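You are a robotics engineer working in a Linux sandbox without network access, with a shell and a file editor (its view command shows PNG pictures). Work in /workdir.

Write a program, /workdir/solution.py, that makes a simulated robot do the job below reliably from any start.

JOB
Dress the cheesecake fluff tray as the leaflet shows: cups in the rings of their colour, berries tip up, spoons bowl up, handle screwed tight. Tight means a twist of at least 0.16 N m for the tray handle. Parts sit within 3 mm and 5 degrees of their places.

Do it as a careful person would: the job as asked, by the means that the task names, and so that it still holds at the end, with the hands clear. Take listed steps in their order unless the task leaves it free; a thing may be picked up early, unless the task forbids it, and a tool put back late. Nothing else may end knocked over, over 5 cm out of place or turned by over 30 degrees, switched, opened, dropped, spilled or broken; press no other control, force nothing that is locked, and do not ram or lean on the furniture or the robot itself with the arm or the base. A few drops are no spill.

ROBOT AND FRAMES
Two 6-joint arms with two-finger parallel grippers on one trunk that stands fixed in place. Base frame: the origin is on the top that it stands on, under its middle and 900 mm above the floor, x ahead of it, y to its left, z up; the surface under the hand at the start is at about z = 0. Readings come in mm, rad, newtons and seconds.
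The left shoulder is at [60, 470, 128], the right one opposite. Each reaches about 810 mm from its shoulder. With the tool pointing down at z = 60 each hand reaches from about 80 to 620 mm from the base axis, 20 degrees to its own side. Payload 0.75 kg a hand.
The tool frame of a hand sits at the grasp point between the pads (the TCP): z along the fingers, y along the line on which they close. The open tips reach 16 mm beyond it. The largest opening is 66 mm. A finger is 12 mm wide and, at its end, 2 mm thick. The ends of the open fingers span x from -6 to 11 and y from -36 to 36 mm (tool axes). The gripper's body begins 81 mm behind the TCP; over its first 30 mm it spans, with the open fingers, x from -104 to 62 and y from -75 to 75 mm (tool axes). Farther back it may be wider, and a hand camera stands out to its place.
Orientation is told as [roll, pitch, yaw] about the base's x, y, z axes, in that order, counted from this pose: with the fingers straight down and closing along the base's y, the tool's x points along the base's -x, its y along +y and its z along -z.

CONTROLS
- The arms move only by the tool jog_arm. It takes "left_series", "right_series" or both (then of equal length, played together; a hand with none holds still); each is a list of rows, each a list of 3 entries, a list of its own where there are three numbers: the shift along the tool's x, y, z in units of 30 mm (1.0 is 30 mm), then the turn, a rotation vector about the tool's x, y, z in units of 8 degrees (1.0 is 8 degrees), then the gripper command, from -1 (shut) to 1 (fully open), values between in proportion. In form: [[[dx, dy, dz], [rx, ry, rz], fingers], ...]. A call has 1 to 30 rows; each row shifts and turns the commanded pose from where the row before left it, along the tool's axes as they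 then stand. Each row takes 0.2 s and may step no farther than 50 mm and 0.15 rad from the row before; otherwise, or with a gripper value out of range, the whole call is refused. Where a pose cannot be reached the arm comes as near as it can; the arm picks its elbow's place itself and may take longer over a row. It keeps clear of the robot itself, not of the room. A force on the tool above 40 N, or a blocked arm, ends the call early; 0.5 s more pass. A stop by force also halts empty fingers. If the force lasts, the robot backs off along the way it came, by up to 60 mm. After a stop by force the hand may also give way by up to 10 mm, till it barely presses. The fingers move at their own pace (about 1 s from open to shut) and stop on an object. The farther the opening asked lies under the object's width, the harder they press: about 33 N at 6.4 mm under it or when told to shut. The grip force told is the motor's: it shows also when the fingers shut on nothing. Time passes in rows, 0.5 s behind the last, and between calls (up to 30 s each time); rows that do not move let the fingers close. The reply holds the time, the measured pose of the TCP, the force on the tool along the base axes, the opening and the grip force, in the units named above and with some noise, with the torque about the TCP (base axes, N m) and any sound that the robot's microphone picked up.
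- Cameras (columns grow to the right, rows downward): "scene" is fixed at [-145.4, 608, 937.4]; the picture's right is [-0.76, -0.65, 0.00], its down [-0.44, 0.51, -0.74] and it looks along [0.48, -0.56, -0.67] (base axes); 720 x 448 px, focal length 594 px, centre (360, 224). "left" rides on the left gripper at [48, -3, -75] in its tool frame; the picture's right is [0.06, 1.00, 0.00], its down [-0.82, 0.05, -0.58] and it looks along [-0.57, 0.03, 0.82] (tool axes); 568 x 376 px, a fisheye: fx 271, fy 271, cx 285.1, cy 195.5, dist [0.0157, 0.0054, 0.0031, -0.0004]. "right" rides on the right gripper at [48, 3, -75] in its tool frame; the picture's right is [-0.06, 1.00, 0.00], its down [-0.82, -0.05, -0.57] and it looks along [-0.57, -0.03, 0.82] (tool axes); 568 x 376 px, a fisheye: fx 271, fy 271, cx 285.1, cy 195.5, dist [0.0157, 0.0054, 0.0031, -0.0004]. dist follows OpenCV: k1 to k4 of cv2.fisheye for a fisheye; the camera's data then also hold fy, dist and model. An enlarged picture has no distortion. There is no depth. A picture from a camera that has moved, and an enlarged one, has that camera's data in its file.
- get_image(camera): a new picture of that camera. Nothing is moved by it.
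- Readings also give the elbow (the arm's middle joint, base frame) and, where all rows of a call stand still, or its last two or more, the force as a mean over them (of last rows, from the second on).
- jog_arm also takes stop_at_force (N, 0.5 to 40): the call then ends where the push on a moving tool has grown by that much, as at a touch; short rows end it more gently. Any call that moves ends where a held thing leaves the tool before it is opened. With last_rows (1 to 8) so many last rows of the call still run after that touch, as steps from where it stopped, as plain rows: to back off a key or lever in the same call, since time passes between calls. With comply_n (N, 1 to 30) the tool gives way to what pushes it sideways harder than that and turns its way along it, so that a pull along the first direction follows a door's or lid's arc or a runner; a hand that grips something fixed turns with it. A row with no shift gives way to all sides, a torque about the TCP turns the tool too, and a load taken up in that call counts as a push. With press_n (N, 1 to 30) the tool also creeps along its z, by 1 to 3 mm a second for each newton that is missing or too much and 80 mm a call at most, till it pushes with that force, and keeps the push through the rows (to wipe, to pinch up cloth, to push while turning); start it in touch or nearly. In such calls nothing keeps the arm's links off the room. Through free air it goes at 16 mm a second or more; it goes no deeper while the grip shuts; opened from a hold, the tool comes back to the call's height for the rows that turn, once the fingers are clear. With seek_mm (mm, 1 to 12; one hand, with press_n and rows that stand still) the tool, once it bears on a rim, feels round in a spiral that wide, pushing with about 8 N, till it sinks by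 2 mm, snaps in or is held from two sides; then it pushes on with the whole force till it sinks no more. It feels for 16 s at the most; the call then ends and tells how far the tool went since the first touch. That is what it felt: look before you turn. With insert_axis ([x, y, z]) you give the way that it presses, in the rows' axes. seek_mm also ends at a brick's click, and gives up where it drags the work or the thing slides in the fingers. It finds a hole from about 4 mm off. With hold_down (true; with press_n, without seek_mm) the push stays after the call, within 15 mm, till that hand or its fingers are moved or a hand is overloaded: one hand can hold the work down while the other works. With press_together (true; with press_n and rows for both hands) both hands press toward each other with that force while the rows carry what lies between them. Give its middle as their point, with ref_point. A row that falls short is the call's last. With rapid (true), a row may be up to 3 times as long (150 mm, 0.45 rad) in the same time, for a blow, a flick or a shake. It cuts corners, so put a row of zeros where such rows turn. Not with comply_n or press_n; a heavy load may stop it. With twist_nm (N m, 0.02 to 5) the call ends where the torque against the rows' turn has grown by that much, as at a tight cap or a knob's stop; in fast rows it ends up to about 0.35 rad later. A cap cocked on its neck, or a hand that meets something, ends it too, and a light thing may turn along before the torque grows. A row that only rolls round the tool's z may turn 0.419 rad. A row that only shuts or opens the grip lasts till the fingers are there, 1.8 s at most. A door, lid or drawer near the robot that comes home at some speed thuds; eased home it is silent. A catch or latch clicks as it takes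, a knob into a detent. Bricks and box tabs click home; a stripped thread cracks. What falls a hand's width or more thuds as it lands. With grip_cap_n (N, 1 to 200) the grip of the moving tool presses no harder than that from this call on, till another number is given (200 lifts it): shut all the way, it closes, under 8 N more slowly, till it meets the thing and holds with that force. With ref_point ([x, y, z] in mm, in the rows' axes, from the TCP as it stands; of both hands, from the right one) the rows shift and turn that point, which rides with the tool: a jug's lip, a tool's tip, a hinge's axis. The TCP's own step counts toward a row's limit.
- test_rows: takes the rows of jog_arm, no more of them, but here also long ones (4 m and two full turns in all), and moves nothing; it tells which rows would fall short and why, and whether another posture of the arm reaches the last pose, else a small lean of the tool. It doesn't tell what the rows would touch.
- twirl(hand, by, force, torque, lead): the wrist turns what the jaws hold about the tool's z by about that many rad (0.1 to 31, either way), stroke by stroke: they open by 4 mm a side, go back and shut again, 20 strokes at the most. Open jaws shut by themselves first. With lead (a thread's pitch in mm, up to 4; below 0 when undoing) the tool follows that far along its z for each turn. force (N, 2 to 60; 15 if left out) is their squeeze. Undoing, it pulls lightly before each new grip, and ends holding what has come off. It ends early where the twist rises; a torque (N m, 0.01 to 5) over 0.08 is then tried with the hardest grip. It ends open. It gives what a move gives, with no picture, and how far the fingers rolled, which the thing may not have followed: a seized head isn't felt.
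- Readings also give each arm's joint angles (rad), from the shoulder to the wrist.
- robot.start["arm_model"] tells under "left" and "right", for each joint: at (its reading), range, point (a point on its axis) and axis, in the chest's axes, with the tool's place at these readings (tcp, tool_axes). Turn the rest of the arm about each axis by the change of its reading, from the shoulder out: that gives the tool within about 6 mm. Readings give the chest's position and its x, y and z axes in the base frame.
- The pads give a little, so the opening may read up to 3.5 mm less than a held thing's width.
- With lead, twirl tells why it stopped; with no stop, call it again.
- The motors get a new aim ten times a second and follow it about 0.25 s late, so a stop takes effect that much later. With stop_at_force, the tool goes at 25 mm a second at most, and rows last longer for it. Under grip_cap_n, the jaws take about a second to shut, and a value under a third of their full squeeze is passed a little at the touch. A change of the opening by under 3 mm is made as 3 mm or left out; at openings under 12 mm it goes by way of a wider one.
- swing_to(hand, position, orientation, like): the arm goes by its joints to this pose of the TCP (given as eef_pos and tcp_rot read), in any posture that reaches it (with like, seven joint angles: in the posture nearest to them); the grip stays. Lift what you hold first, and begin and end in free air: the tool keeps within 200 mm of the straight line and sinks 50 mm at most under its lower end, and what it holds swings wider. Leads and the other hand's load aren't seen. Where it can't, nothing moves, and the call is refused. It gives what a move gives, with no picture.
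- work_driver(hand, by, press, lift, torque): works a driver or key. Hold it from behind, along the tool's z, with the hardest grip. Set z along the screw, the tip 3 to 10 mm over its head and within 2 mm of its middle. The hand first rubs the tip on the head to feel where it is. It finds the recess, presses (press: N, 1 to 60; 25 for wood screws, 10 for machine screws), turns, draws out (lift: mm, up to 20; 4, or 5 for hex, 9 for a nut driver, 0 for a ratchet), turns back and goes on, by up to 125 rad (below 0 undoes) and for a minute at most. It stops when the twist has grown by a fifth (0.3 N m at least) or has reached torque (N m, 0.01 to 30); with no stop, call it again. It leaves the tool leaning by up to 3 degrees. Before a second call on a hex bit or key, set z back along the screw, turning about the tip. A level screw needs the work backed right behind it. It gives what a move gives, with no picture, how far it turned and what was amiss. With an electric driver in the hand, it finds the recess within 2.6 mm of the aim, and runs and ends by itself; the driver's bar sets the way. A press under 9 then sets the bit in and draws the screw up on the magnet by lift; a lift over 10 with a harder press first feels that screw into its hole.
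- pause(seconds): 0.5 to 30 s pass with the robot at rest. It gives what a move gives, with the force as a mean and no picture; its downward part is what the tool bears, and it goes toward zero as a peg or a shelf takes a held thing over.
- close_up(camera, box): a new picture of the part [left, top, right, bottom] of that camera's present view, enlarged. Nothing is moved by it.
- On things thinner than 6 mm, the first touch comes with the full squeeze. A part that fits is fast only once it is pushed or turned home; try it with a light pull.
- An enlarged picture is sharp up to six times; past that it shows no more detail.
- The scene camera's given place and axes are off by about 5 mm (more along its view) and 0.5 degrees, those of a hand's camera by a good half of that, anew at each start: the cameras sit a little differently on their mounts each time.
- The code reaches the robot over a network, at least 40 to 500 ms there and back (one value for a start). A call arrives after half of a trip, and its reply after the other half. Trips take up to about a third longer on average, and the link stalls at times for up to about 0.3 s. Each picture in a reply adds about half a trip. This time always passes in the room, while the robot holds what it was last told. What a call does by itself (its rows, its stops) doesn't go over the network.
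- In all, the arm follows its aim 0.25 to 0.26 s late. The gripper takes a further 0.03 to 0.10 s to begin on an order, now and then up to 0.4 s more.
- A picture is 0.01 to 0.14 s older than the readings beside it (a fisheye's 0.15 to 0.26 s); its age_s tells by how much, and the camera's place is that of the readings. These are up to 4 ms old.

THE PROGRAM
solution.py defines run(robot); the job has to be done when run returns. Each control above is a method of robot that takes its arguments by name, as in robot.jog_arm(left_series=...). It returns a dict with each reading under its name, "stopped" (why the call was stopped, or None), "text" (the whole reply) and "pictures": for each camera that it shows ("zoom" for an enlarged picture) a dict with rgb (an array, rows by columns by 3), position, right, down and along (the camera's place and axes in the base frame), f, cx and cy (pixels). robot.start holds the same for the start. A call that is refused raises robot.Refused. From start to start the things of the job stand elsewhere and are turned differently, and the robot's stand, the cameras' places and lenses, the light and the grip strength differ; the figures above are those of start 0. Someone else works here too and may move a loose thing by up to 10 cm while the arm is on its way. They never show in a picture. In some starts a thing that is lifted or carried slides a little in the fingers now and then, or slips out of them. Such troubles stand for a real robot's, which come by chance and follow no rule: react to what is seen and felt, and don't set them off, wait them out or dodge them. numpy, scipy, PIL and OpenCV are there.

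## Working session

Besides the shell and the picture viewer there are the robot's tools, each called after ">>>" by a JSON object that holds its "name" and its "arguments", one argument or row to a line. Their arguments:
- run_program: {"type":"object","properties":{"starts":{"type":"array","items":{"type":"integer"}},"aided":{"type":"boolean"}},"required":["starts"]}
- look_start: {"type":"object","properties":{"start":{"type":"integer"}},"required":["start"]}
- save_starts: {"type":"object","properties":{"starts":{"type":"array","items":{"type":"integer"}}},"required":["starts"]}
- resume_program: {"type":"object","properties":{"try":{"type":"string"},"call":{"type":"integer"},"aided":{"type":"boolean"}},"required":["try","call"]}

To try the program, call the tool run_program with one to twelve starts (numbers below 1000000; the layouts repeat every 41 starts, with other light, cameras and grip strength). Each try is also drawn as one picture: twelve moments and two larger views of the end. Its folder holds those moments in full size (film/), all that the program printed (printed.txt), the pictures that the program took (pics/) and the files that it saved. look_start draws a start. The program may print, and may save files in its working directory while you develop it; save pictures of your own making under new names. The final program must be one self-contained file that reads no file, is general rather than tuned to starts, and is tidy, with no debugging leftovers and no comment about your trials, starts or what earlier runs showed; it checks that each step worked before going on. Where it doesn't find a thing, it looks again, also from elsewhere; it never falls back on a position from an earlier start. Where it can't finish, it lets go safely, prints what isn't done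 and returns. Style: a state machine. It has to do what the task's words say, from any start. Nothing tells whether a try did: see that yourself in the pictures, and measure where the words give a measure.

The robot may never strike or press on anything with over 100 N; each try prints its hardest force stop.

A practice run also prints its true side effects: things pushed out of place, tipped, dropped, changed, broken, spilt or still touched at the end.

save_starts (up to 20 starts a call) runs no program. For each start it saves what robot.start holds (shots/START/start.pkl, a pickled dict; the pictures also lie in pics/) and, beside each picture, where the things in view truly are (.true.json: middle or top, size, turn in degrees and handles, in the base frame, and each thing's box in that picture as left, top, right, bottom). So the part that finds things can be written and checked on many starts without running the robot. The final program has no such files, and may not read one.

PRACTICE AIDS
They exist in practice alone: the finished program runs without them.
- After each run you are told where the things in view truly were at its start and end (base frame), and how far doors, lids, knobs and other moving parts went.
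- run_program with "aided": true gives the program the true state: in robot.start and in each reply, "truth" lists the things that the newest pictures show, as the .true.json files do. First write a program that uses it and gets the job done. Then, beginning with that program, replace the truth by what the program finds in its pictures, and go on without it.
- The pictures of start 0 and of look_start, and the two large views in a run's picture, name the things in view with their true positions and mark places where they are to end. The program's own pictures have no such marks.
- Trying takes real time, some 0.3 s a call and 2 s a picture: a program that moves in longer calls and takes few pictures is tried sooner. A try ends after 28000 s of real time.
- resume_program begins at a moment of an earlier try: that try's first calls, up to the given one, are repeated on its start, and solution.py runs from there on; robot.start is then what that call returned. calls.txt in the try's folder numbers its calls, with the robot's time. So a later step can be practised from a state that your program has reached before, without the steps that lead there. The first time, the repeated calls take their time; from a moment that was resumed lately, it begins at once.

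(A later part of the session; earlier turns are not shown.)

```bash
cd /workdir && cat src/70_job.py
```

```text
# ---------------------------------------------------------------- the job

class Job:
    """The state machine. Each state is a method that gives the next state, or None at the end."""

    SURVEYS = 3
    ATTEMPTS = 8        # tries with one part
    SEARCHES = 6        # searches for one part
    INSPECTIONS = 8
    TROUBLES = 60
    # azimuth from the arm's side and tilt of the hand in degrees, its distance back and its height
    SURVEY_POSES = [(0, 0, 0, 250), (90, 0, 40, 220), (55, 15, 60, 220), (90, 30, 50, 200), (30, 30, 40, 200),
                    (55, 45, 20, 190), (140, 0, 0, 220), (200, -25, 0, 240), (120, 0, 20, 220), (55, 20, 70, 260)]

    def __init__(self, robot):
        self.robot = robot
        self.arms = [Arm(robot, "right"), Arm(robot, "left")]
        self.table = None
        self.part = self.seat = None    # the part being handled and its seat; no seat while it is only stood up
        self.grasp = self.goal = None   # the tool's pose on the part, and the part's pose where it is to go
        self.held = None                # the part's pose on the tool while it is held
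        self.surveys = self.inspections = self.troubles = 0
        self.inspected = self.tight = False

    def run(self):
        state = self.survey
        while state:
            try:
                state = state()
            except (Trouble, self.robot.Refused) as trouble:
                print("In %s: %s." % (state.__name__, trouble))
                self.troubles += 1
                state = self.recover if self.troubles < self.TROUBLES else None
        self.report()

    # ---- moving about

    def room(self, arm, *without):
        other = self.arms[arm is self.arms[0]]
        body = np.vstack([carried(other.pose, IDLE_HAND), arm_spheres(other.chain, other.angles)])
        if self.table is None or not self.table.parts:
            return Room(BOARD + 95, spheres=body)
        return Room(BOARD, self.table.posts(*without), body)

    def try_go(self, arm, goal):
        """Moves the hand, with what it holds, clear of everything to a pose. Tells whether there was a way."""
        spheres, load = hand_spheres(arm.opening), []
        if self.held is not None and arm is self.part.arm:
            spheres, load = np.vstack([spheres, carried(self.held, self.part.spheres())]), [self.part]
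        poses = self.room(arm, *load).route(arm, goal, spheres)
        if poses:
            arm.move(*poses)
        return bool(poses)

    def go(self, arm, goal):
        if not self.try_go(arm, goal):
            raise Trouble("no clear way for the %s hand" % arm.side)

    def park(self, arm):
        pose = hand_at(np.array([300.0, arm.sign * 370.0, 300.0]), -0.4 * arm.sign, 0.0)
        if span(arm.pose[:3, 3], pose[:3, 3]) > 20 or arm.pose[2, 3] < 280:
            self.go(arm, pose)

    def call_in(self, arm):
        """Sends the other arm out of this one's way."""
        self.park(self.arms[arm is self.arms[0]])

    def watch(self, arm, points, stations, count):
        """Enlarged pictures of the points from the first stations (turn, slant, distance) that can be reached."""
        middle, views = np.mean(points, 0), []
        for turn, slant, distance in stations:
            azimuth = bearing(middle - arm.chain.shoulder) + arm.sign * np.radians(turn)
            if len(views) < count and self.try_go(arm, vantage(arm, middle, azimuth, np.radians(slant), distance)):
                views.append(arm.look_at(points))
        return views

    # ---- getting to know the place

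    def survey(self):
        """Finds the tray, calibrates each arm on it and takes stock of the parts on that arm's side."""
        self.table, self.surveys = None, self.surveys + 1
        table, overviews = None, {}
        for arm in self.arms:
            self.call_in(arm)
            tray = self.calibrate(arm, table.tray if table else self.find_tray(arm), first=table is None)
            if table is None:
                table = Table(tray)
                table.lay_seats(flavours([tint(arm.survey_views, apply(tray, well + 26 * around(24)))
                                          for well in WELLS]))
            overviews[arm] = self.overview(arm, tray, [(-35, 240), (75, 330), (-35, 330)])
        self.table = table
        for kind in (Cup, Berry, Handle, Spoon):
            self.take_stock(kind, overviews)
        if len(table.parts) < len(table.seats) and self.surveys < self.SURVEYS:
            return self.survey
        return self.choose

    def find_tray(self, arm):
        for x, y in [(320, 40), (320, -120), (320, 200), (420, 40), (230, 40), (320, 330)]:
            if self.try_go(arm, frame([x, arm.sign * y, 300], hand_rotation(-0.5 * arm.sign, -0.1))):
                view = arm.look()
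                pose = spot_tray(view)
                if pose is not None:
                    pose, _, share = fit_tray(view, pose)
                    if share > 0.4:
                        return frame([*view.hit(view.project(pose[:3, 3]), DECK)], upright(pose)[:3, :3])
        raise Trouble("the tray is not to be seen")

    def calibrate(self, arm, tray, first):
        """Fits the arm's errors to views of the tray. The first arm also fixes where the tray stands."""
        sightings, arm.survey_views = [], []
        for azimuth, tilt, back, height in self.SURVEY_POSES:
            azimuth = -arm.sign * np.radians(azimuth)
            place = np.array([tray[0, 3] - 20, tray[1, 3] + arm.sign * 50, height]) - heading(azimuth) * back
            if not self.try_go(arm, frame(place, hand_rotation(azimuth, np.radians(tilt)))):
                continue
            view = arm.look()
            arm.survey_views.append(view)
            seen = spot_tray(view)
            if seen is not None:
                sixths = np.round(wrap(bearing(tray[:3, 0]) - bearing(seen[:3, 0])) / (np.pi / 3))
                seen, information, share = fit_tray(view, spun(seen, sixths * np.pi / 3))
                if share > 0.4:
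                    sightings.append(sighting(view, tray, seen, information))
                    arm.chain.calibrate(sightings, None)
        if len(sightings) < 5:
            raise Trouble("the %s camera saw too little of the tray" % arm.side)
        fingers = fit_fingers(arm.survey_views, arm.chain.mount)
        misfits = arm.chain.calibrate(sightings, fingers)
        if np.sum(misfits > 6) > 1:
            raise Trouble("the %s camera's views of the tray disagree" % arm.side)
        if first:
            shift = frame(-arm.chain.errors[6:9] * [1, 1, 0])
            tray = shift @ tray
            arm.chain.calibrate([(angles, shift @ pose, weight) for angles, pose, weight in sightings], fingers)
        for view in arm.survey_views:
            view.pose = arm.chain.real(view.angles)[0] @ arm.chain.real_mount()
            view.hand = arm.chain.real(view.angles)[0]
        return tray

    def overview(self, arm, tray, places):
        """Pictures of the arm's side of the board from places (ahead, aside) of the tray."""
        poses = [frame([tray[0, 3] + ahead, tray[1, 3] + arm.sign * aside, 320], hand_rotation(0.0, np.radians(-10)))
                 for ahead, aside in places]
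        return [arm.look() for pose in poses if self.try_go(arm, pose)]

    def take_stock(self, kind, overviews):
        """Adds the parts of one kind to the table, with more pictures from elsewhere while some are missing."""
        table, parts = self.table, []
        for more in ([], [(20, 190), (60, 260)], [(-90, 280), (20, 400)]):
            found = []
            for arm, views in overviews.items():
                if more:
                    self.call_in(arm)
                    views += self.overview(arm, table.tray, more)
                centre = table.tray[:3, 3] + [0, arm.sign * 290, 0]
                poses = table.find_standing(kind, views, centre, (180, 180))
                if kind.stand:
                    poses = self.look_closer(arm, kind, [pose for score, pose in poses[:8] if score > 0.3])
                found += [(score, arm, pose) for score, pose in poses if score > kind.sure]
            parts = [kind(arm, pose) for _, arm, pose in sorted(found, key=lambda entry: -entry[0])[:kind.count]]
            if len(parts) == kind.count:
                break
        table.parts += parts
        if kind.stand:
            table.stands += [(kind.stand, part.pose) for part in parts]
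        if kind is Cup:
            top = np.vstack([radius * around(16) for radius in (8, 14, 20)]) + UP * 64
            for part, name in zip(parts, flavours([tint(overviews[p.arm], apply(p.pose, top)) for p in parts])):
                part.flavour = name

    def look_closer(self, arm, kind, poses):
        """(score, pose) for slim parts in their stands, from enlarged pictures."""
        found = []
        while poses:
            group = [pose for pose in poses if span(pose[:3, 3], poses[0][:3, 3]) < 190]
            poses = [pose for pose in poses if span(pose[:3, 3], poses[0][:3, 3]) >= 190]
            self.call_in(arm)
            points = [apply(pose, UP * height) for pose in group for height in (0, kind.shape.height)]
            views = self.watch(arm, points, [(0, 35, 250), (-35, 30, 250), (30, 30, 270), (0, 15, 280)], 2)
            for pose in group:
                doubt = covariance([3, 3, 0.5], [0.01, 0.01, 0.2])
                pose, _, score = observe(views, [(kind.shape, pose), (kind.stand, pose)], pose, doubt,
                                         self.table.solids())
                found.append((score, upright(pose)))
        return found

    # ---- one part after the other

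    def choose(self):
        """Picks the next seat in the leaflet's order, the farthest first, and the part for it."""
        table = self.table
        for self.part in table.parts:
            if self.part.lost and self.part.searches < self.SEARCHES:
                return self.search
        for kind in (Cup, Spoon, Berry, Handle):
            if kind is Handle and not self.inspected and self.inspections < self.INSPECTIONS:
                return self.inspect
            pairs = [(seat, part) for seat in table.seats for part in table.parts
                     if seat.kind is kind and isinstance(part, kind) and part.flavour == seat.flavour
                     and not (seat.part or part.seat or part.lost) and part.attempts < self.ATTEMPTS
                     and (seat.rests_on is None or seat.rests_on.part)]
            if pairs:
                self.seat, self.part = min(pairs, key=self.urgency)
                self.part.attempts += 1
                return self.approach
        self.seat, self.part = table.seats[-1], table.seats[-1].part
        if self.part and not self.tight and self.part.attempts < self.ATTEMPTS:
            self.part.attempts += 1
            return self.screw
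        return self.finish

    def urgency(self, pair):
        """Parts that lie on the tray come first and go to the nearest seat; then the farthest seat is served."""
        seat, part = pair
        spot, shoulder = self.table.spot(seat), part.arm.chain.shoulder
        if self.table.on_tray(part.middle):
            return part.attempts > 4, 0, span(part.middle, spot), 0
        return part.attempts > 4, 1 + part.attempts, -round(span(spot, shoulder)), span(part.middle, shoulder)

    def plans(self):
        """Ways to take the part and to set it down, so that the hand is clear at both ends; the best first."""
        part, arm = self.part, self.part.arm
        grasps = [(2.0 * rank, hand_at(UP * part.pinch, azimuth, np.radians(tilt)))
                  for rank, tilt in enumerate(part.tilts) for azimuth in part.azimuths]
        takes = [(penalty, part.pose @ grasp, grasp) for penalty, grasp in grasps]
        for _, _, grasp in islice(self.room(arm, part).postures(arm, takes, part.opening, part.way_in), 25):
            goal = self.goal_for(grasp)
            if goal is not None:
                yield grasp, goal

    def goal_for(self, grasp):
        """The part's pose in its seat that suits the hand best, or None."""
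        part, arm = self.part, self.part.arm
        goal = self.table.seated(part, self.seat)
        goals = [goal] if part.shape.flat else [spun(goal, azimuth) for azimuth in part.azimuths]
        room = self.room(arm, part, self.seat.rests_on and self.seat.rests_on.part)
        puts = room.postures(arm, [(0.0, goal @ grasp, goal) for goal in goals], part.release,
                             lambda tool: [shifted(tool, UP * part.over)] + part.way_in(tool))
        return next((goal for _, _, goal in puts), None)

    def picture_of(self, pose, *points):
        """A picture from the working hand of the part at this pose, and of more points."""
        if isinstance(self.part, Cup):
            return self.part.arm.look()
        return self.part.arm.look_at(np.vstack([apply(pose, self.part.shape.mesh.reshape(-1, 3)), *points]), 40)

    def approach(self):
        """Brings the open hand near the part and sees exactly where it stands."""
        part, arm = self.part, self.part.arm
        self.call_in(arm)
        if abs(arm.opening - part.opening) > 2:
            arm.set_opening(part.opening)
        for self.grasp, self.goal in islice(self.plans(), 4):
            if self.try_go(arm, part.hover_over(part.pose @ self.grasp)):
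                break
        else:
            raise Trouble("no way to bring the %s to its seat" % part.name)
        pose = self.sight_part()
        if pose is None:
            print("The %s is not where it was." % part.name)
            part.lost = True
            return self.choose
        part.pose = pose
        return self.grip

    def sight_part(self):
        """The part's pose as a picture from the hand that hovers over it shows it, or None."""
        part, table, pose = self.part, self.table, self.part.pose
        view = self.picture_of(pose, part.middle + 35 * around(4))
        others, doubt = table.solids(part), covariance([2.5, 2.5, 1.3], [0.01, 0.01, 0])
        if table.on_tray(part.middle):
            seen = table.sight_tray(view, pose[:3, 3], table.loose())
            if seen is None:
                raise Trouble("the tray is not where it was")
            pose, doubt = seen @ pose, covariance([2.0, 2.0, 0.5], [0.01, 0.01, 0])
            if part.stand and not part.tipped:
                return upright(pose)
        stands = [(shape, pose) for shape, place in table.stands if span(place[:3, 3], pose[:3, 3]) < 6]
        if stands:
            others = [solid for solid in others if span(solid[1][:3, 3], pose[:3, 3]) > 6]
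        fit = Fit(view, [(part.shape, pose)] + stands, pose, doubt, others)
        if fit.score < part.sure:
            return None
        return upright(fit.pose) if lean(fit.pose) < np.radians(4) else fit.pose

    def grip(self):
        """Takes the part and lifts it."""
        part, arm = self.part, self.part.arm
        grasp = part.pose @ self.grasp
        arm.move(*part.way_in(grasp)[1:], stride=12)
        arm.settle(grasp, within=(0.7, 0.7, 1.2))
        arm.set_opening(0, part.force)
        held = invert(arm.pose) @ part.pose
        self.held = shifted(held, [0, -apply(held, UP * part.pinch)[1], 0])
        self.check_hold()
        arm.move(arm.aimed(shifted(grasp, UP * part.lift)), stride=10)
        return self.carry

    def holds(self):
        return self.held is not None and self.part.widths[0] < self.part.arm.opening < self.part.widths[1]

    def check_hold(self):
        if not self.holds():
            raise Trouble("the fingers do not hold the %s" % self.part.name)

    def carry(self):
        """Brings the part over its seat and aims it there, from high and again from low."""
        part, arm = self.part, self.part.arm
        self.check_hold()
        self.go(arm, shifted(self.goal, UP * part.over) @ invert(self.held))
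        self.aim()
        self.hold_at(part.low, (1.2, 1.2, 3.0))
        self.aim()
        return self.lower

    def aim(self):
        """Sees in one picture how the part sits in the fingers and where its seat lies."""
        part, arm, table = self.part, self.part.arm, self.table
        self.check_hold()
        spot = table.spot(self.seat)
        view = self.picture_of(arm.pose @ self.held, spot + 35 * around(4))
        pose, pinch = view.hand @ self.held, frame(apply(view.hand, PINCH))
        axes = rot(UP * bearing(facing(view.hand)))
        for growth in (1.0, 2.5):
            fit = Fit(view, [(part.shape, pose)], pinch, covariance(*part.slide, axes) * growth ** 2, table.solids(part))
            if fit.score > part.sure:
                break
        else:
            raise Trouble("the %s is not in the fingers as it was taken" % part.name)
        pose = fit.pose @ invert(pinch) @ pose
        self.held = invert(view.hand) @ pose
        seen = table.sight_tray(view, spot, table.loose(part) + [(part.shape, pose)])
        if seen is None:
            raise Trouble("the tray is not where it was")
        aside = part.probe * (0, 0, 1, -1, 2, -2)[self.seat.blocked % 6] * facing(view.hand)
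        self.goal = frame(apply(seen, spot) + aside, self.goal[:3, :3])

    def hold_at(self, height, within):
        """Brings the part's foot to rest at a height over its goal."""
        arm, foot = self.part.arm, self.held[:3, 3]
        target = shifted(self.goal, UP * height) @ invert(self.held)
        if np.linalg.norm(arm.miss(target, foot) / within) > 1:
            arm.move(arm.aimed(target, foot), stride=12)
            arm.settle(target, foot, within)

    def sink_to(self, height):
        """Lowers the part slowly toward a height over its goal. Tells how far above that it stays."""
        arm, foot = self.part.arm, self.held[:3, 3]
        target = shifted(self.goal, UP * height) @ invert(self.held)
        arm.move(arm.aimed(target, foot), stride=4.5, free=False)
        return arm.miss(target, foot)[2]

    def lower(self):
        """Lowers the part into its seat, and makes sure that it goes all the way."""
        part, arm = self.part, self.part.arm
        self.hold_at(part.low, (0.6, 0.6, 2.5))
        for height in np.linspace(part.low, part.near, 2 + int(part.low / 20))[1:]:
            if self.sink_to(height) > 3.5:
                self.seat.blocked += 1
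                raise Trouble("the %s does not go into its seat" % part.name)
        put = shifted(self.goal, UP * part.near) @ invert(self.held)
        arm.settle(put, self.held[:3, 3], (0.7, 0.7, 2.5), tries=3, free=False)
        for step in range(4 if part.stand else 1):
            if self.sink_to(part.depth - 3 * step) > 1.6:
                break
        if part.stand:
            arm.move(shifted(arm.pose, -UP * 0.3), free=False)
        return self.release

    def release(self):
        part, arm = self.part, self.part.arm
        self.check_hold()
        arm.set_opening(part.release)
        part.pose, self.held = self.table.seated(part, self.seat), None
        self.inspected = False
        self.withdraw()
        return self.check

    def withdraw(self):
        self.part.arm.move(*self.part.way_in(self.part.arm.pose)[1::-1], stride=12)

    def check(self):
        """Looks whether the part sits as it should; if not it is taken up again."""
        part, seat, table = self.part, self.seat, self.table
        view = self.picture_of(part.pose, table.spot(seat) + 35 * around(4))
        seen = table.sight_tray(view, table.spot(seat), table.loose())
        if self.sits_well(part, seat, [view if seen is None else view.moved(invert(seen))]):
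            part.seat, seat.part = seat, part
        return self.choose

    def sits_well(self, part, seat, views):
        """Whether pictures in the tray's frame show a part in its seat. If not, notes where it is."""
        place = self.table.seated(part, seat)
        if part.shape.flat:
            doubt = covariance([1.5, 0.3, 0.3], [0.004, 0.08, 0.0], place[:3, :3])
        else:
            doubt = covariance([2.0, 2.0, 0.5], [0.015, 0.015, 0.0])
        if isinstance(part, Handle):
            doubt = covariance([0.5, 0.5, 4.0], [0.03, 0.03, 0.0])
        pose, _, score = observe(views, [(part.shape, place)], place, doubt, self.table.solids(part), (0.3, 0.001))
        middle = UP * part.shape.height / 2
        offset = span(apply(pose, middle), apply(place, middle))
        if score > part.sure and offset < part.tolerance and lean(pose) < np.radians(3.5):
            return True
        print("The %s does not sit right: %.1f mm and %.1f degrees off." % (seat, offset, np.degrees(lean(pose))))
        part.pose, part.lost = place if part.stand else pose, score < part.sure
        return False

    def inspect(self):
        """Looks the whole tray over from above, and frees the seats whose parts do not sit right."""
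        table, arm = self.table, self.arms[0]
        self.inspections, self.inspected = self.inspections + 1, True
        self.call_in(arm)
        centre, views = table.tray[:3, 3], []
        stations = [(0, 5, 200), (60, 20, 210), (-50, 20, 210), (0, 5, 250), (60, 20, 260), (-50, 20, 260), (0, 25, 280)]
        for view in self.watch(arm, centre + 60 * UP + 125 * around(8), stations, 3):
            seen = table.sight_tray(view, centre, table.loose())
            if seen is not None:
                views.append(view.moved(invert(seen)))
        if not views:
            raise Trouble("the tray is not where it was")
        for seat in table.seats:
            if seat.part and seat.kind in (Spoon, Berry) and not self.sits_well(seat.part, seat, views):
                seat.part.seat = seat.part = None
        return self.choose

    # ---- the handle

    def screw(self):
        """Turns the handle down with a light grip, stroke by stroke, then tightens it with a firm one."""
        part, arm = self.part, self.part.arm
        self.call_in(arm)
        azimuth, tilt = bearing(part.pose[:3, 3] - arm.chain.shoulder), np.radians(part.tilts[0])
        self.go(arm, part.hover_over(hand_at(apply(part.pose, UP * part.pinch), azimuth, tilt)))
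        view = self.picture_of(part.pose, part.pose[:3, 3] + 35 * around(4))
        seen = self.table.sight_tray(view, part.pose[:3, 3], self.table.loose())
        if seen is None:
            raise Trouble("the tray is not where it was")
        knob = apply(seen, part.pose[:3, 3]) + UP * (part.pinch - 2)

        def cone(*angles):
            return [hand_at(knob, azimuth + np.radians(angle), tilt) for angle in angles]

        arm.move(*part.way_in(*cone(0))[1:], stride=12)
        angle = 0
        for stroke in range(18):
            arm.move(*cone(*np.arange(angle, 55, 10), 55))
            arm.settle(*cone(55), within=(0.7, 0.7, 2.0), tries=3)
            angle = -55
            arm.set_opening(0, 8 if stroke < 11 else 200)
            if not part.widths[0] < arm.opening < part.widths[1]:
                raise Trouble("the fingers did not close on the handle")
            if stroke < 11:
                arm.move(*cone(*np.arange(50, -56, -5)), free=False)
            else:
                for angle in range(45, -56, -10):
                    arm.move(*cone(angle + 5, angle), free=False)
                    self.tight = arm.twist() > 0.26
                    if self.tight:
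                        break
            arm.set_opening(part.release)
            if self.tight:
                break
        part.pose, self.inspected = shifted(part.pose, UP * (Table.BOSS - Table.THREAD)), False
        self.withdraw()
        return self.choose

    # ---- when something goes wrong

    def search(self):
        """Looks for a part that is not where it was."""
        part, arm = self.part, self.part.arm
        part.searches += 1
        self.call_in(arm)
        centre = np.array([*part.middle[:2], BOARD])
        views = self.watch(arm, centre + 130 * around(4), [(0, 5, 300), (40, 15, 300), (-40, 15, 300), (0, 25, 320)], 3)
        found = self.table.find_standing(type(part), views, centre, (135, 135), part)
        if found and found[0][0] > part.sure:
            part.pose, part.lost = found[0][1], False
        else:
            part.searches = self.SEARCHES
        return self.choose

    def recover(self):
        """Backs away from whatever went wrong, and tries again."""
        if self.table is None:
            return self.survey if self.surveys < self.SURVEYS else None
        part, arm = self.part, self.part.arm
        if self.holds() and part.attempts < self.ATTEMPTS:
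            part.attempts += 1
            arm.move(shifted(arm.pose, UP * 12), stride=10, free=False)
            return self.carry
        if self.held is not None:
            part.pose, part.lost, self.held = arm.pose @ self.held, True, None
        if arm.opening < part.release - 2:
            arm.set_opening(part.release)
            self.withdraw()
        return self.choose

    def finish(self):
        for arm in self.arms:
            self.park(arm)

    def report(self):
        seats = self.table.seats if self.table else []
        undone = [str(seat) for seat in seats if not seat.part] + ["tightening the handle"] * (not self.tight)
        print("Not done: %s." % ", ".join(undone if seats else ["anything"]) if undone else "The tray is dressed.")


def run(robot):
    Job(robot).run()
```

```bash
cd /workdir && cat dev/trace.py dev/snap.py dev/ed.py dev/py.sh dev/nt.sh dev/build.sh; ls; ls tries 2>/dev/null | tail -30; nproc; free -g
```

```text
# ---- development only: tracing
import pickle as _pickle, traceback as _tb, time as _time, io as _io
np.set_printoptions(precision=1, suppress=True, linewidth=220)
LOG = []; NOTES = []; SNAPS = []; T0 = _time.time()
class Tap:
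    def __init__(s, robot): s.robot = robot; s.Refused = robot.Refused; s.start = s.strip('start', {}, robot.start, _time.time())
    def strip(s, name, k, r, t):
        r = dict(r)
        if name not in ('get_image', 'close_up', 'start'): r['pictures'] = {}
        LOG.append(dict(name=name, args=k, reply=r, t0=t - T0, t1=_time.time() - T0, cpu=_time.process_time())); r = dict(r); r.pop('truth', None); return r
    def __getattr__(s, name):
        def call(**k): t = _time.time(); return s.strip(name, k, getattr(s.robot, name)(**k), t)
        return call
def note(*a):
    NOTES.append((len(LOG) - 1, ' '.join(str(np.round(x, 2)) if isinstance(x, (float, np.floating)) else str(x) for x in a)))
    with open('notes.txt', 'a') as f: f.write('%d %s\n' % NOTES[-1])
_print = print
def print(*a): note('>>', *a); _print('[%d]' % (len(LOG) - 1), *a)
def truth_near(name, p):
    for e in reversed(LOG):
        if e['name'] in ('get_image', 'close_up'):
            T = [t for t in e['reply'].get('truth') or [] if t['name'].endswith(name)]
            t = min(T, key=lambda t: np.linalg.norm(t['centre'] - p)) if T else None
            return t if t and np.linalg.norm(t['centre'] - p) < 25 else None
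FITS = []; _init = Fit.__init__
def _fit(s, view, parts, pose, doubt, others=()):
    _init(s, view, parts, pose, doubt, others)
    if STATE[0] not in ('survey', 'search'):
        o = s.outline(); FITS.append(dict(n=view.n, state=STATE[0], pixels=o.pixels, score=s.score))
        note('   fit', len(parts), '%.2f/%.2f' % (s.score, s.shown), difference(s.pose, pose) * [1, 1, 1, 57, 57, 57])
Fit.__init__ = _fit; STATE = ['']
_view = Arm._view
def _v(s, picture):
    v = _view(s, picture); v.n = len(LOG) - 1; LOG[-1]['view'] = dict(pose=v.pose, hand=v.hand, opening=v.opening, state=STATE[0], side=s.side, angles=v.angles); return v
Arm._view = _v
class _Snap(_pickle.Pickler):
    def persistent_id(s, o):
        if isinstance(o, Tap): return ('robot',)
        if isinstance(o, View): return ('view', getattr(o, 'n', None))
        if isinstance(o, (Shape, type)):
            for k, v in globals().items():
                if v is o and not k.startswith('_'): return ('global', k)
        if isinstance(o, dict) and 'pictures' in o: return ('reply', {k: v for k, v in o.items() if k != 'pictures'})
    def reducer_override(s, o):
        if type(o).__module__ == __name__ and not isinstance(o, type): return object.__new__, (type(o),), o.__dict__
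        return NotImplemented
def _snap(job, name):
    f = _io.BytesIO(); _Snap(f).dump(job); SNAPS.append((len(LOG) - 1, name, f.getvalue()))
def _wrap(name):
    f = getattr(Job, name)
    def g(job):
        STATE[0] = name; p = job.part; _snap(job, name); t = _time.process_time()
        note(name, p.name if p and name == 'approach' else '', p.pose[:3, 3] if p and name in ('approach', 'search') else '', '@%d' % (_time.time() - T0) if name in ('approach', 'finish', 'screw') else '')
        r = f(job); p = job.part; dt = _time.process_time() - t
        if dt > 4: note('   cpu', dt)
        if name == 'survey': note('   tray', job.table.tray[:3, 3], [s.flavour for s in job.table.seats[:6]], ' '.join('%s%s(%d,%d,%d)' % (q.name[:2], (q.flavour or '')[:1].upper(), *q.pose[:2, 3], np.degrees(bearing(q.pose[:3, 0]))) for q in job.table.parts))
        if name in ('grip',): note('   width', p.arm.opening, p.arm.reply[p.arm.side + '_grip_force'], 'tilt', np.degrees(np.arccos(-p.arm.pose[2, 2])))
        if name == 'lower' and job.held is not None: d = difference(p.arm.pose @ job.held, job.goal); note('   miss', d * [1, 1, 1, 57, 57, 57], p.arm.reply[p.arm.side + '_contact_force'])
        if name in ('check', 'search', 'approach'):
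            t = truth_near(p.name, p.middle); note('   believed', p.middle, 'true', t and (t['centre'], t['yaw'], t['tilt']))
        return r
    g.__name__ = name; setattr(Job, name, g)
for _n in 'survey approach grip carry lower release check screw search recover finish inspect put_back stand_up locate_tray'.split():
    if hasattr(Job, _n): _wrap(_n)
def epilogue(job, tap):
    pass
def run(robot):
    tap = Tap(robot); job = Job(tap)
    try: job.run(); epilogue(job, tap)
    except BaseException: print(_tb.format_exc()[-1500:])
    _pickle.dump((LOG, FITS, SNAPS), open('log.pkl', 'wb'))
    W = {}
    for e in LOG: W.setdefault(e['name'], []).append(e['t1'] - e['t0'])
    print('wall %d cpu %d' % (_time.time() - T0, _time.process_time()), {k: (len(v), round(sum(v))) for k, v in W.items()})
import sys,pickle,io,os,time,numpy as np,cv2
sys.path.insert(0,'/workdir/dev'); import sol; from sol import *
from mont import montage
from ds import canvas,dots,crop
from ft import draw
np.set_printoptions(precision=1,suppress=True,linewidth=200)
class Run:
    def __init__(s,name):
        import glob; d=glob.glob('/workdir/runs/'+name+'*')[0]; f=d+'/log2.pkl' if os.path.exists(d+'/log2.pkl') else d+'/log.pkl'
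        s.log,s.fits,s.snaps=pickle.load(open(f,'rb')); s.name=name
    def view(s,n):
        e=s.log[n]; pic=list(e['reply']['pictures'].values())[0]; v=View(pic,e['view']['pose']); v.__dict__.update(e['view']); v.n=n; v.truth=e['reply'].get('truth'); v.label='%s %d'%(s.name,n); return v
    def job(s,n,state=None):
        n,name,data=[x for x in s.snaps if x[0]==n and state in (None,x[1])][-1]
        class Rb:
            class Refused(Exception): pass
            start=s.log[0]['reply']; i=n
            def __getattr__(r,name):
                def call(**k):
                    Rb.i+=1
                    while name in('get_image','close_up') and s.log[Rb.i]['name'] not in ('get_image','close_up'): Rb.i+=1
                    if name not in('get_image','close_up') and s.log[Rb.i]['name'] in ('get_image','close_up'):
                        Rb.i-=1
                    return s.log[Rb.i]['reply']
                return call
        rb=Rb()
        class U(pickle.Unpickler):
            def persistent_load(u,p):
                if p[0]=='robot': return rb
                if p[0]=='view': return s.view(p[1]) if p[1] is not None else View(s.log[0]['reply']['pictures']['left'],np.eye(4))
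                if p[0]=='global': return getattr(sol,p[1])
                return p[1]
        return U(io.BytesIO(data)).load()
    def states(s,name): return [n for n,x,_ in s.snaps if x==name]
    def shown(s,n,scale=1.5,cropit=True):
        v=s.view(n); im=canvas(v,scale); P=[]
        for f,c in zip([f for f in s.fits if f['n']==n],[(0,255,0),(255,0,255),(255,255,0),(0,128,255)]*9): dots(im,f['pixels'],scale,c,.8); P.append(f['pixels'])
        cv2.putText(im,str(n),(5,15),0,.5,(0,255,255)); return im
def sub(path, old, new):
    path='/workdir/'+path; s=open(path).read(); assert s.count(old)==1,(path,old[:80],s.count(old)); open(path,'w').write(s.replace(old,new))
def cut(path, start, end, new):
    path='/workdir/'+path; s=open(path).read(); assert s.count(start)==1,(path,start,s.count(start)); i=s.index(start); j=s.index(end,i+1) if end else len(s); open(path,'w').write(s[:i]+new+s[j:])
#!/bin/bash
# py.sh script : run with dev on the path, library rebuilt
cd /workdir; cat src/[0-9]*.py > dev/sol.py; PYTHONPATH=/workdir/dev:$PYTHONPATH exec python3 "$@"
#!/bin/bash
# nt.sh RUN FROM TO : compact notes
awk -v a=$2 -v b=$3 '$1>=a && $1<=b' /workdir/runs/$1*/notes.txt | grep -v "cpu\|^[0-9]* release\|^[0-9]* lower\|^[0-9]* grip\|^[0-9]* carry" | uniq -f1 | cut -c1-${4:-420} | sed 's/  */ /g' | awk '{ if ($2=="approach"||$2=="inspect"||$2=="screw"||$2=="search"||$2=="recover"||$2=="check") printf "\n%s",$0; else { n=$1; $1=""; printf " |%s%s",($2=="fit"?n:""),$0 } }' | sed 's/believed/b/g; s/\.0,/,/g; s/\.0\]/]/g; s/ fit /f/g; s/\[ /[/g; s/0\.\([0-9]\)/.\1/g; s/-0\. /0 /g; s/-0\.\]/0]/g' | uniq -f1; echo
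#!/bin/bash
# build.sh [extra files]  -> solution.py ; also dev/sol.py (library without extras)
cd /workdir; cat src/[0-9]*.py > dev/sol.py; cat src/[0-9]*.py "$@" > solution.py; python3 -m py_compile solution.py && rm -rf __pycache__
data
dev
pics
runs
shots
solution.py
src
start0
2
               total        used        free      shared  buff/cache   available
Mem:               3           0           3           0           0           3
Swap:              0           0           0
```

```bash
cd /workdir && ls runs | tail -30 | tr '\n' ' '; bash dev/nt.sh 022_start3 160 420 | cut -c1-700
```

```text
006_start2 007_start0 008_start0 009_start0 010_start0 011_start0 012_start0 013_start0 014_start0 015_start0 016_start0 017_start0 018_start0 019_start2 019_start4 019_start8 019_start9 020_start1 020_start10 020_start11 020_start3 020_start4 020_start5 020_start6 020_start7 021_start0 022_start1 022_start2 022_start3 022_start4  | width 55.1 32.9 tilt 32.47 |166f1 .57/.99 [.2 .1 -.2 .6 -.1 0 ] |166f9 .69/.53 [-.2 -.4 -.4 .1 0. .1] |168f1 .58/.99 [0. .1 .1 0 -.1 0. ] |168f9 .71/.53 [-.3 .2 -.1 0. .1 .2] | miss [.7 -1. .5 -.1 -.4 0 ] [1.3, .4, 8.2]
178 check  |179f9 .64/.63 [-.3 .4 .1 .3 -.1 .2] |179f1 .57/.90 [1. -2. -.1 -.7 .2 0. ] | b [315.1 72.9 106.3] true ([325, 69, 107], -140, 0)
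179 approach spoon [433.5 -36.2 63.8] @394 |183f2 .52/1.00 [-.5 2.1 .7 .2 .2 0 ] | b [433. -358.1 115.9] true ([435, -364, 116], -90, 2) | width 1.4 32.8 tilt 48.22 |192f1 .64/.80 [.1 0 -.3 0 -.1 0. ] |192f9 .46/.00 [-.7 -.4 .3 -.2 0. -.1] |194f1 .68/.80 [0 0 .6 0 -.2 0 ] |194f9 .53/.00 [-.5 -.8 1.2 -.4 .1 0. ] | >> In lower: the spoon does not go into its seat.
197 recover  |200f1 .67/.81 [0 -.1 .4 0 0 0. ] |200f9 .46/.00 [-.6 -.2 1.1 -.2 .1 -.2] |202f1 .65/.79 [0. 0. .4 0. -.1 0. ] |202f9 .52/.00 [-.7 -.5 1.2 -.4 .1 .1] | >> In lower: the spoon does not go into its seat.
208 recover  |211f1 .67/.82 [0. 0. .8 0. .4 0. ] |211f9 .50/.00 [-1.2 -.2 1.1 -.2 .3 .1] |214f1 .67/.81 [0. .1 -.4 0. 0. 0 ] |214f9 .54/.00 [-.4 -1. 1.5 -.3 .3 0. ] | miss [.5 .6 .2 .7 .5 -.1] [.7, 0, 6.4]
223 check  |224f9 .54/.00 [-.6 .1 .5 -.5 .1 .2] |224f1 .47/.59 [1.3 0. 0. -.1 5.9 0 ] | >> The spoon does not sit right: 6.5 mm and 5.9 degrees off. | b [367. 83.8 133.8] true ([383, 80, 133], -92, 9)
224 approach spoon [367. 83.8 82.5] @478 |226f9 .50/.00 [-.6 .1 .2 -.5 0 .3] | b [366.4 83.9 134. ] true ([383, 80, 133], -92, 9) | width 1.4 33.1 tilt 47.12 |235f1 .62/.81 [0 .1 2.7 .1 -.4 0 ] |235f9 .48/.00 [-.4 -.2 .5 -.2 -.1 -.3] |241f1 .63/.81 [0 0. 1.7 0. 0 0 ] |241f9 .50/.00 [-.5 -.5 1.3 -.3 .3 .2] | miss [1.2 1.9 3. 1.5 -.1 -.6] [-.3, -2.8, 6.7]
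252 check  |253f9 .54/.00 [-.4 .2 .5 -.6 .1 .1] |253f1 .54/.61 [-1.2 0. .1 -.1 6.7 0 ] | >> The spoon does not sit right: 4.8 mm and 6.7 degrees off. | b [367. 83.8 133.8] true ([382, 80, 133], -90, 6)
253 approach spoon [367. 83.8 82.5] @523 |255f9 .53/.00 [-.6 .2 .4 -.6 0. .2] | b [366.4 84. 134.2] true ([382, 80, 133], -90, 6) | width 1.4 32.9 tilt 47.86 |261f1 .62/.79 [0. 0. 2.9 0. 0. 0. ] |261f9 .48/.00 [-.7 -.2 .5 -.3 0. -.3] |265f1 .62/.81 [0. 0 -1.7 0 -.2 0 ] |265f9 .51/.00 [-.5 -.9 1.3 -.3 .2 .1] | miss [.3 .7 .2 .4 -.4 0 ] [-.4, -2.7, 7]
279 check  |280f9 .53/.00 [-.7 .2 .3 -.6 0. .1] |280f1 .53/.59 [1.9 0. 0 -.1 5. 0 ] | >> The spoon does not sit right: 6.4 mm and 5.0 degrees off. | b [367. 83.8 133.8] true ([382, 80, 133], -91, 8)
280 approach spoon [432.1 -326. 64.1] @563 |282f2 .56/.93 [0 1.4 1.5 .1 .4 0 ] | b [432.1 -324.6 116.8] true ([435, -330, 116], -90, 2) | width 1.4 33.1 tilt 48.12 | >> In carry: no clear way for the right hand.
285 recover  | >> In carry: no clear way for the right hand.
292 recover 
294 search [427. -326.3 192.5]  | b [426.8 -326.1 243.8] true None
300 approach spoon [431.3 -292.1 64.1] @596 | >> In approach: no way to bring the spoon to its seat.
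300 recover 
300 approach spoon [43.9 -257.8 64.2] @596 | >> In approach: no way to bring the spoon to its seat.
300 recover 
300 approach spoon [43.1 -223.5 64.1] @596 | >> In approach: no way to bring the spoon to its seat.
300 recover 
300 approach spoon [429.1 -189.7 64.1] @596 | >> In approach: no way to bring the spoon to its seat.
300 recover 
300 approach spoon [431.3 -292.1 64.1] @596 | >> In approach: no way to bring the spoon to its seat.
300 recover 
300 approach spoon [43.9 -257.8 64.2] @596 | >> In approach: no way to bring the spoon to its seat.
300 recover 
300 approach spoon [43.1 -223.5 64.1] @596 | >> In approach: no way to bring the spoon to its seat.
300 recover 
300 approach spoon [429.1 -189.7 64.1] @596 | >> In approach: no way to bring the spoon to its seat.
300 recover 
300 approach spoon [431.3 -292.1 64.1] @596 | >> In approach: no way to bring the spoon to its seat.
300 recover 
300 approach spoon [43.9 -257.8 64.2] @596 | >> In approach: no way to bring the spoon to its seat.
300 recover 
300 approach spoon [43.1 -223.5 64.1] @596 | >> In approach: no way to bring the spoon to its seat.
300 recover 
300 approach spoon [429.1 -189.7 64.1] @596 | >> In approach: no way to bring the spoon to its seat.
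300 recover 
300 approach spoon [431.3 -292.1 64.1] @596 | >> In approach: no way to bring the spoon to its seat.
300 recover 
300 approach spoon [43.9 -257.8 64.2] @597 | >> In approach: no way to bring the spoon to its seat.
300 recover 
300 approach spoon [43.1 -223.5 64.1] @597 | >> In approach: no way to bring the spoon to its seat.
300 recover 
300 approach spoon [429.1 -189.7 64.1] @597 | >> In approach: no way to bring the spoon to its seat.
300 recover 
300 approach spoon [431.3 -292.1 64.1] @597 | >> In approach: no way to bring the spoon to its seat.
300 recover 
300 approach spoon [43.9 -257.8 64.2] @597 | >> In approach: no way to bring the spoon to its seat.
300 recover 
300 approach spoon [43.1 -223.5 64.1] @597 | >> In approach: no way to bring the spoon to its seat.
300 recover 
300 approach spoon [429.1 -189.7 64.1] @597 | >> In approach: no way to bring the spoon to its seat.
300 recover 
300 approach spoon [367. 83.8 82.5] @597 |302f9 .50/.00 [-.2 .9 .4 -.5 0 .2] | b [366.8 84.6 134.2] true ([382, 80, 133], -91, 8) | width 1.4 33.0 tilt 47.63 |312f1 .64/.79 [0 .1 2.1 .1 -.2 0. ] |312f9 .46/.00 [-.6 0 1. -.2 0. -.1] |314f1 .64/.81 [0. .1 .2 .1 0 0. ] |314f9 .54/.00 [-.5 -.7 1.3 -.3 .1 -.1] | miss [.9 2.3 1.1 .8 .6 -.7] [4.3, 1.9, 9.8]
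321 check  |322f9 .53/.00 [-.2 0. .6 -.6 .1 .2] |322f1 .51/.59 [-2. 0. -.1 -.2 8.7 0 ] | >> The spoon does not sit right: 5.9 mm and 8.7 degrees off. | b [367. 83.8 133.8] true ([382, 80, 133], -91, 8)
322 approach spoon [367. 83.8 82.5] @635 |324f9 .51/.00 [-.3 .5 .7 -.5 0 .2] | b [366.6 84.3 134.5] true ([382, 80, 133], -91, 8) | width 1.4 33.4 tilt 47.76 |331f1 .58/.80 [.5 .1 2.4 .1 0. 0. ] |331f9 .47/.00 [-.3 -.3 1.1 -.2 .2 -.1] |335f1 .59/.81 [.3 0. -.7 0. .5 0. ] |335f9 .52/.00 [-.5 -.5 1.5 -.3 .1 0. ] | miss [1.3 2. .4 .3 .5 0. ] [-5.2, -9, 6.2]
349 check  |350f9 .53/.00 [-.4 .2 .6 -.6 .1 .2] |350f1 .57/.64 [-.2 0. 0. 0 .4 0. ] | b [367. 83.8 133.8] true ([377, 82, 134], -90, 2)
350 approach spoon [431.3 -292.1 64.1] @677 | >> In approach: no way to bring the spoon to its seat.
350 recover 
350 approach spoon [43.9 -257.8 64.2] @677 | >> In approach: no way to bring the spoon to its seat.
350 recover 
350 approach spoon [43.1 -223.5 64.1] @677 | >> In approach: no way to bring the spoon to its seat.
350 recover 
350 approach spoon [429.1 -189.7 64.1] @677 | >> In approach: no way to bring the spoon to its seat.
350 recover 
350 approach spoon [431.3 -292.1 64.1] @677 | >> In approach: no way to bring the spoon to its seat.
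350 recover 
350 approach spoon [43.9 -257.8 64.2] @677 | >> In approach: no way to bring the spoon to its seat.
350 recover 
350 approach spoon [43.1 -223.5 64.1] @677 | >> In approach: no way to bring the spoon to its seat.
350 recover 
350 approach spoon [429.1 -189.7 64.1] @677 | >> In approach: no way to bring the spoon to its seat.
350 recover 
350 approach spoon [431.3 -292.1 64.1] @677 | >> In approach: no way to bring the spoon to its seat.
350 recover 
350 approach spoon [43.9 -257.8 64.2] @677 | >> In approach: no way to bring the spoon to its seat.
350 recover 
350 approach spoon [43.1 -223.5 64.1] @677 | >> In approach: no way to bring the spoon to its seat.
350 recover 
350 approach spoon [429.1 -189.7 64.1] @677 | >> In approach: no way to bring the spoon to its seat.
350 recover 
350 approach berry [278.4 -331.5 64. ] @677 |353f1 .87/1.00 [.9 -.4 .1 -.1 -.1 0. ] | b [279.4 -331.9 8.2] true None | width 26.3 6.1 tilt 44.02 | >> In carry: the right arm was stopped in row 16 (right hand): the held thing left the tool; the commanded pose is now the measured one.
361 recover 
363 search [359.2 -56.7 167.5]  | b [373.7 -133.2 8.2] true None
365 approach berry [278. -269.8 64. ] @704 |368f1 .95/1.00 [.5 .4 .1 -.1 0. 0. ] | b [278.5 -269.4 8.2] true None | width 25.4 4.3 tilt 38.11 |376f1 .88/.78 [.4 -.2 -.8 0 0 0. ] |376f10 .47/.00 [-.2 .9 .8 -.8 .3 -.5] |380f1 .92/.78 [.1 0 .1 0 0 0. ] |380f10 .45/.00 [-.2 .5 1. -.6 .3 -.4] | miss [-.3 -.3 -.2 .5 .1 0. ] [1.2, 2.1, 4.2]
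390 check  |391f10 .53/.00 [-.1 1.8 1.1 -.3 .2 -.1] |391f1 .95/.70 [-.3 -1.1 -.1 0 -.1 0 ] | b [385. 34. 149.6] true None
391 approach berry [341. -33.9 64. ] @742 |394f1 .94/1.00 [.3 -.5 -.2 .1 .1 0. ] | b [341.3 -331.4 79.9] true ([345, -333, 81], 50, 0) | width 26.0 3.3 tilt 37.55 |400f1 .86/.83 [.4 -.2 .4 0. 0 0 ] |400f10 .53/.00 [0. 0. .9 -.2 .8 .7] |403f1 .82/.83 [0. 0. 0 0. 0. 0] |403f10 .47/.00 [-.8 -.1 .6 -.3 0. .1] | miss [1.2 0 -.1 -.1 -.1 -.5] [1.1, 1.4, 6.6]
413 check  |414f10 .59/.00 [.2 0 1.1 -.2 .7 .6] |414f1 .95/.70 [-.1 .4 0 .2 0 0. ] | b [315.1 72.9 149.7] true ([326, 71, 150], 39, 0)
414 approach berry [277.2 -208.1 64. ] @790 |417f1 .95/1.00 [.5 -.5 .1 0. 0. 0. ] | b [277.8 -208.5 8.3] true None
```

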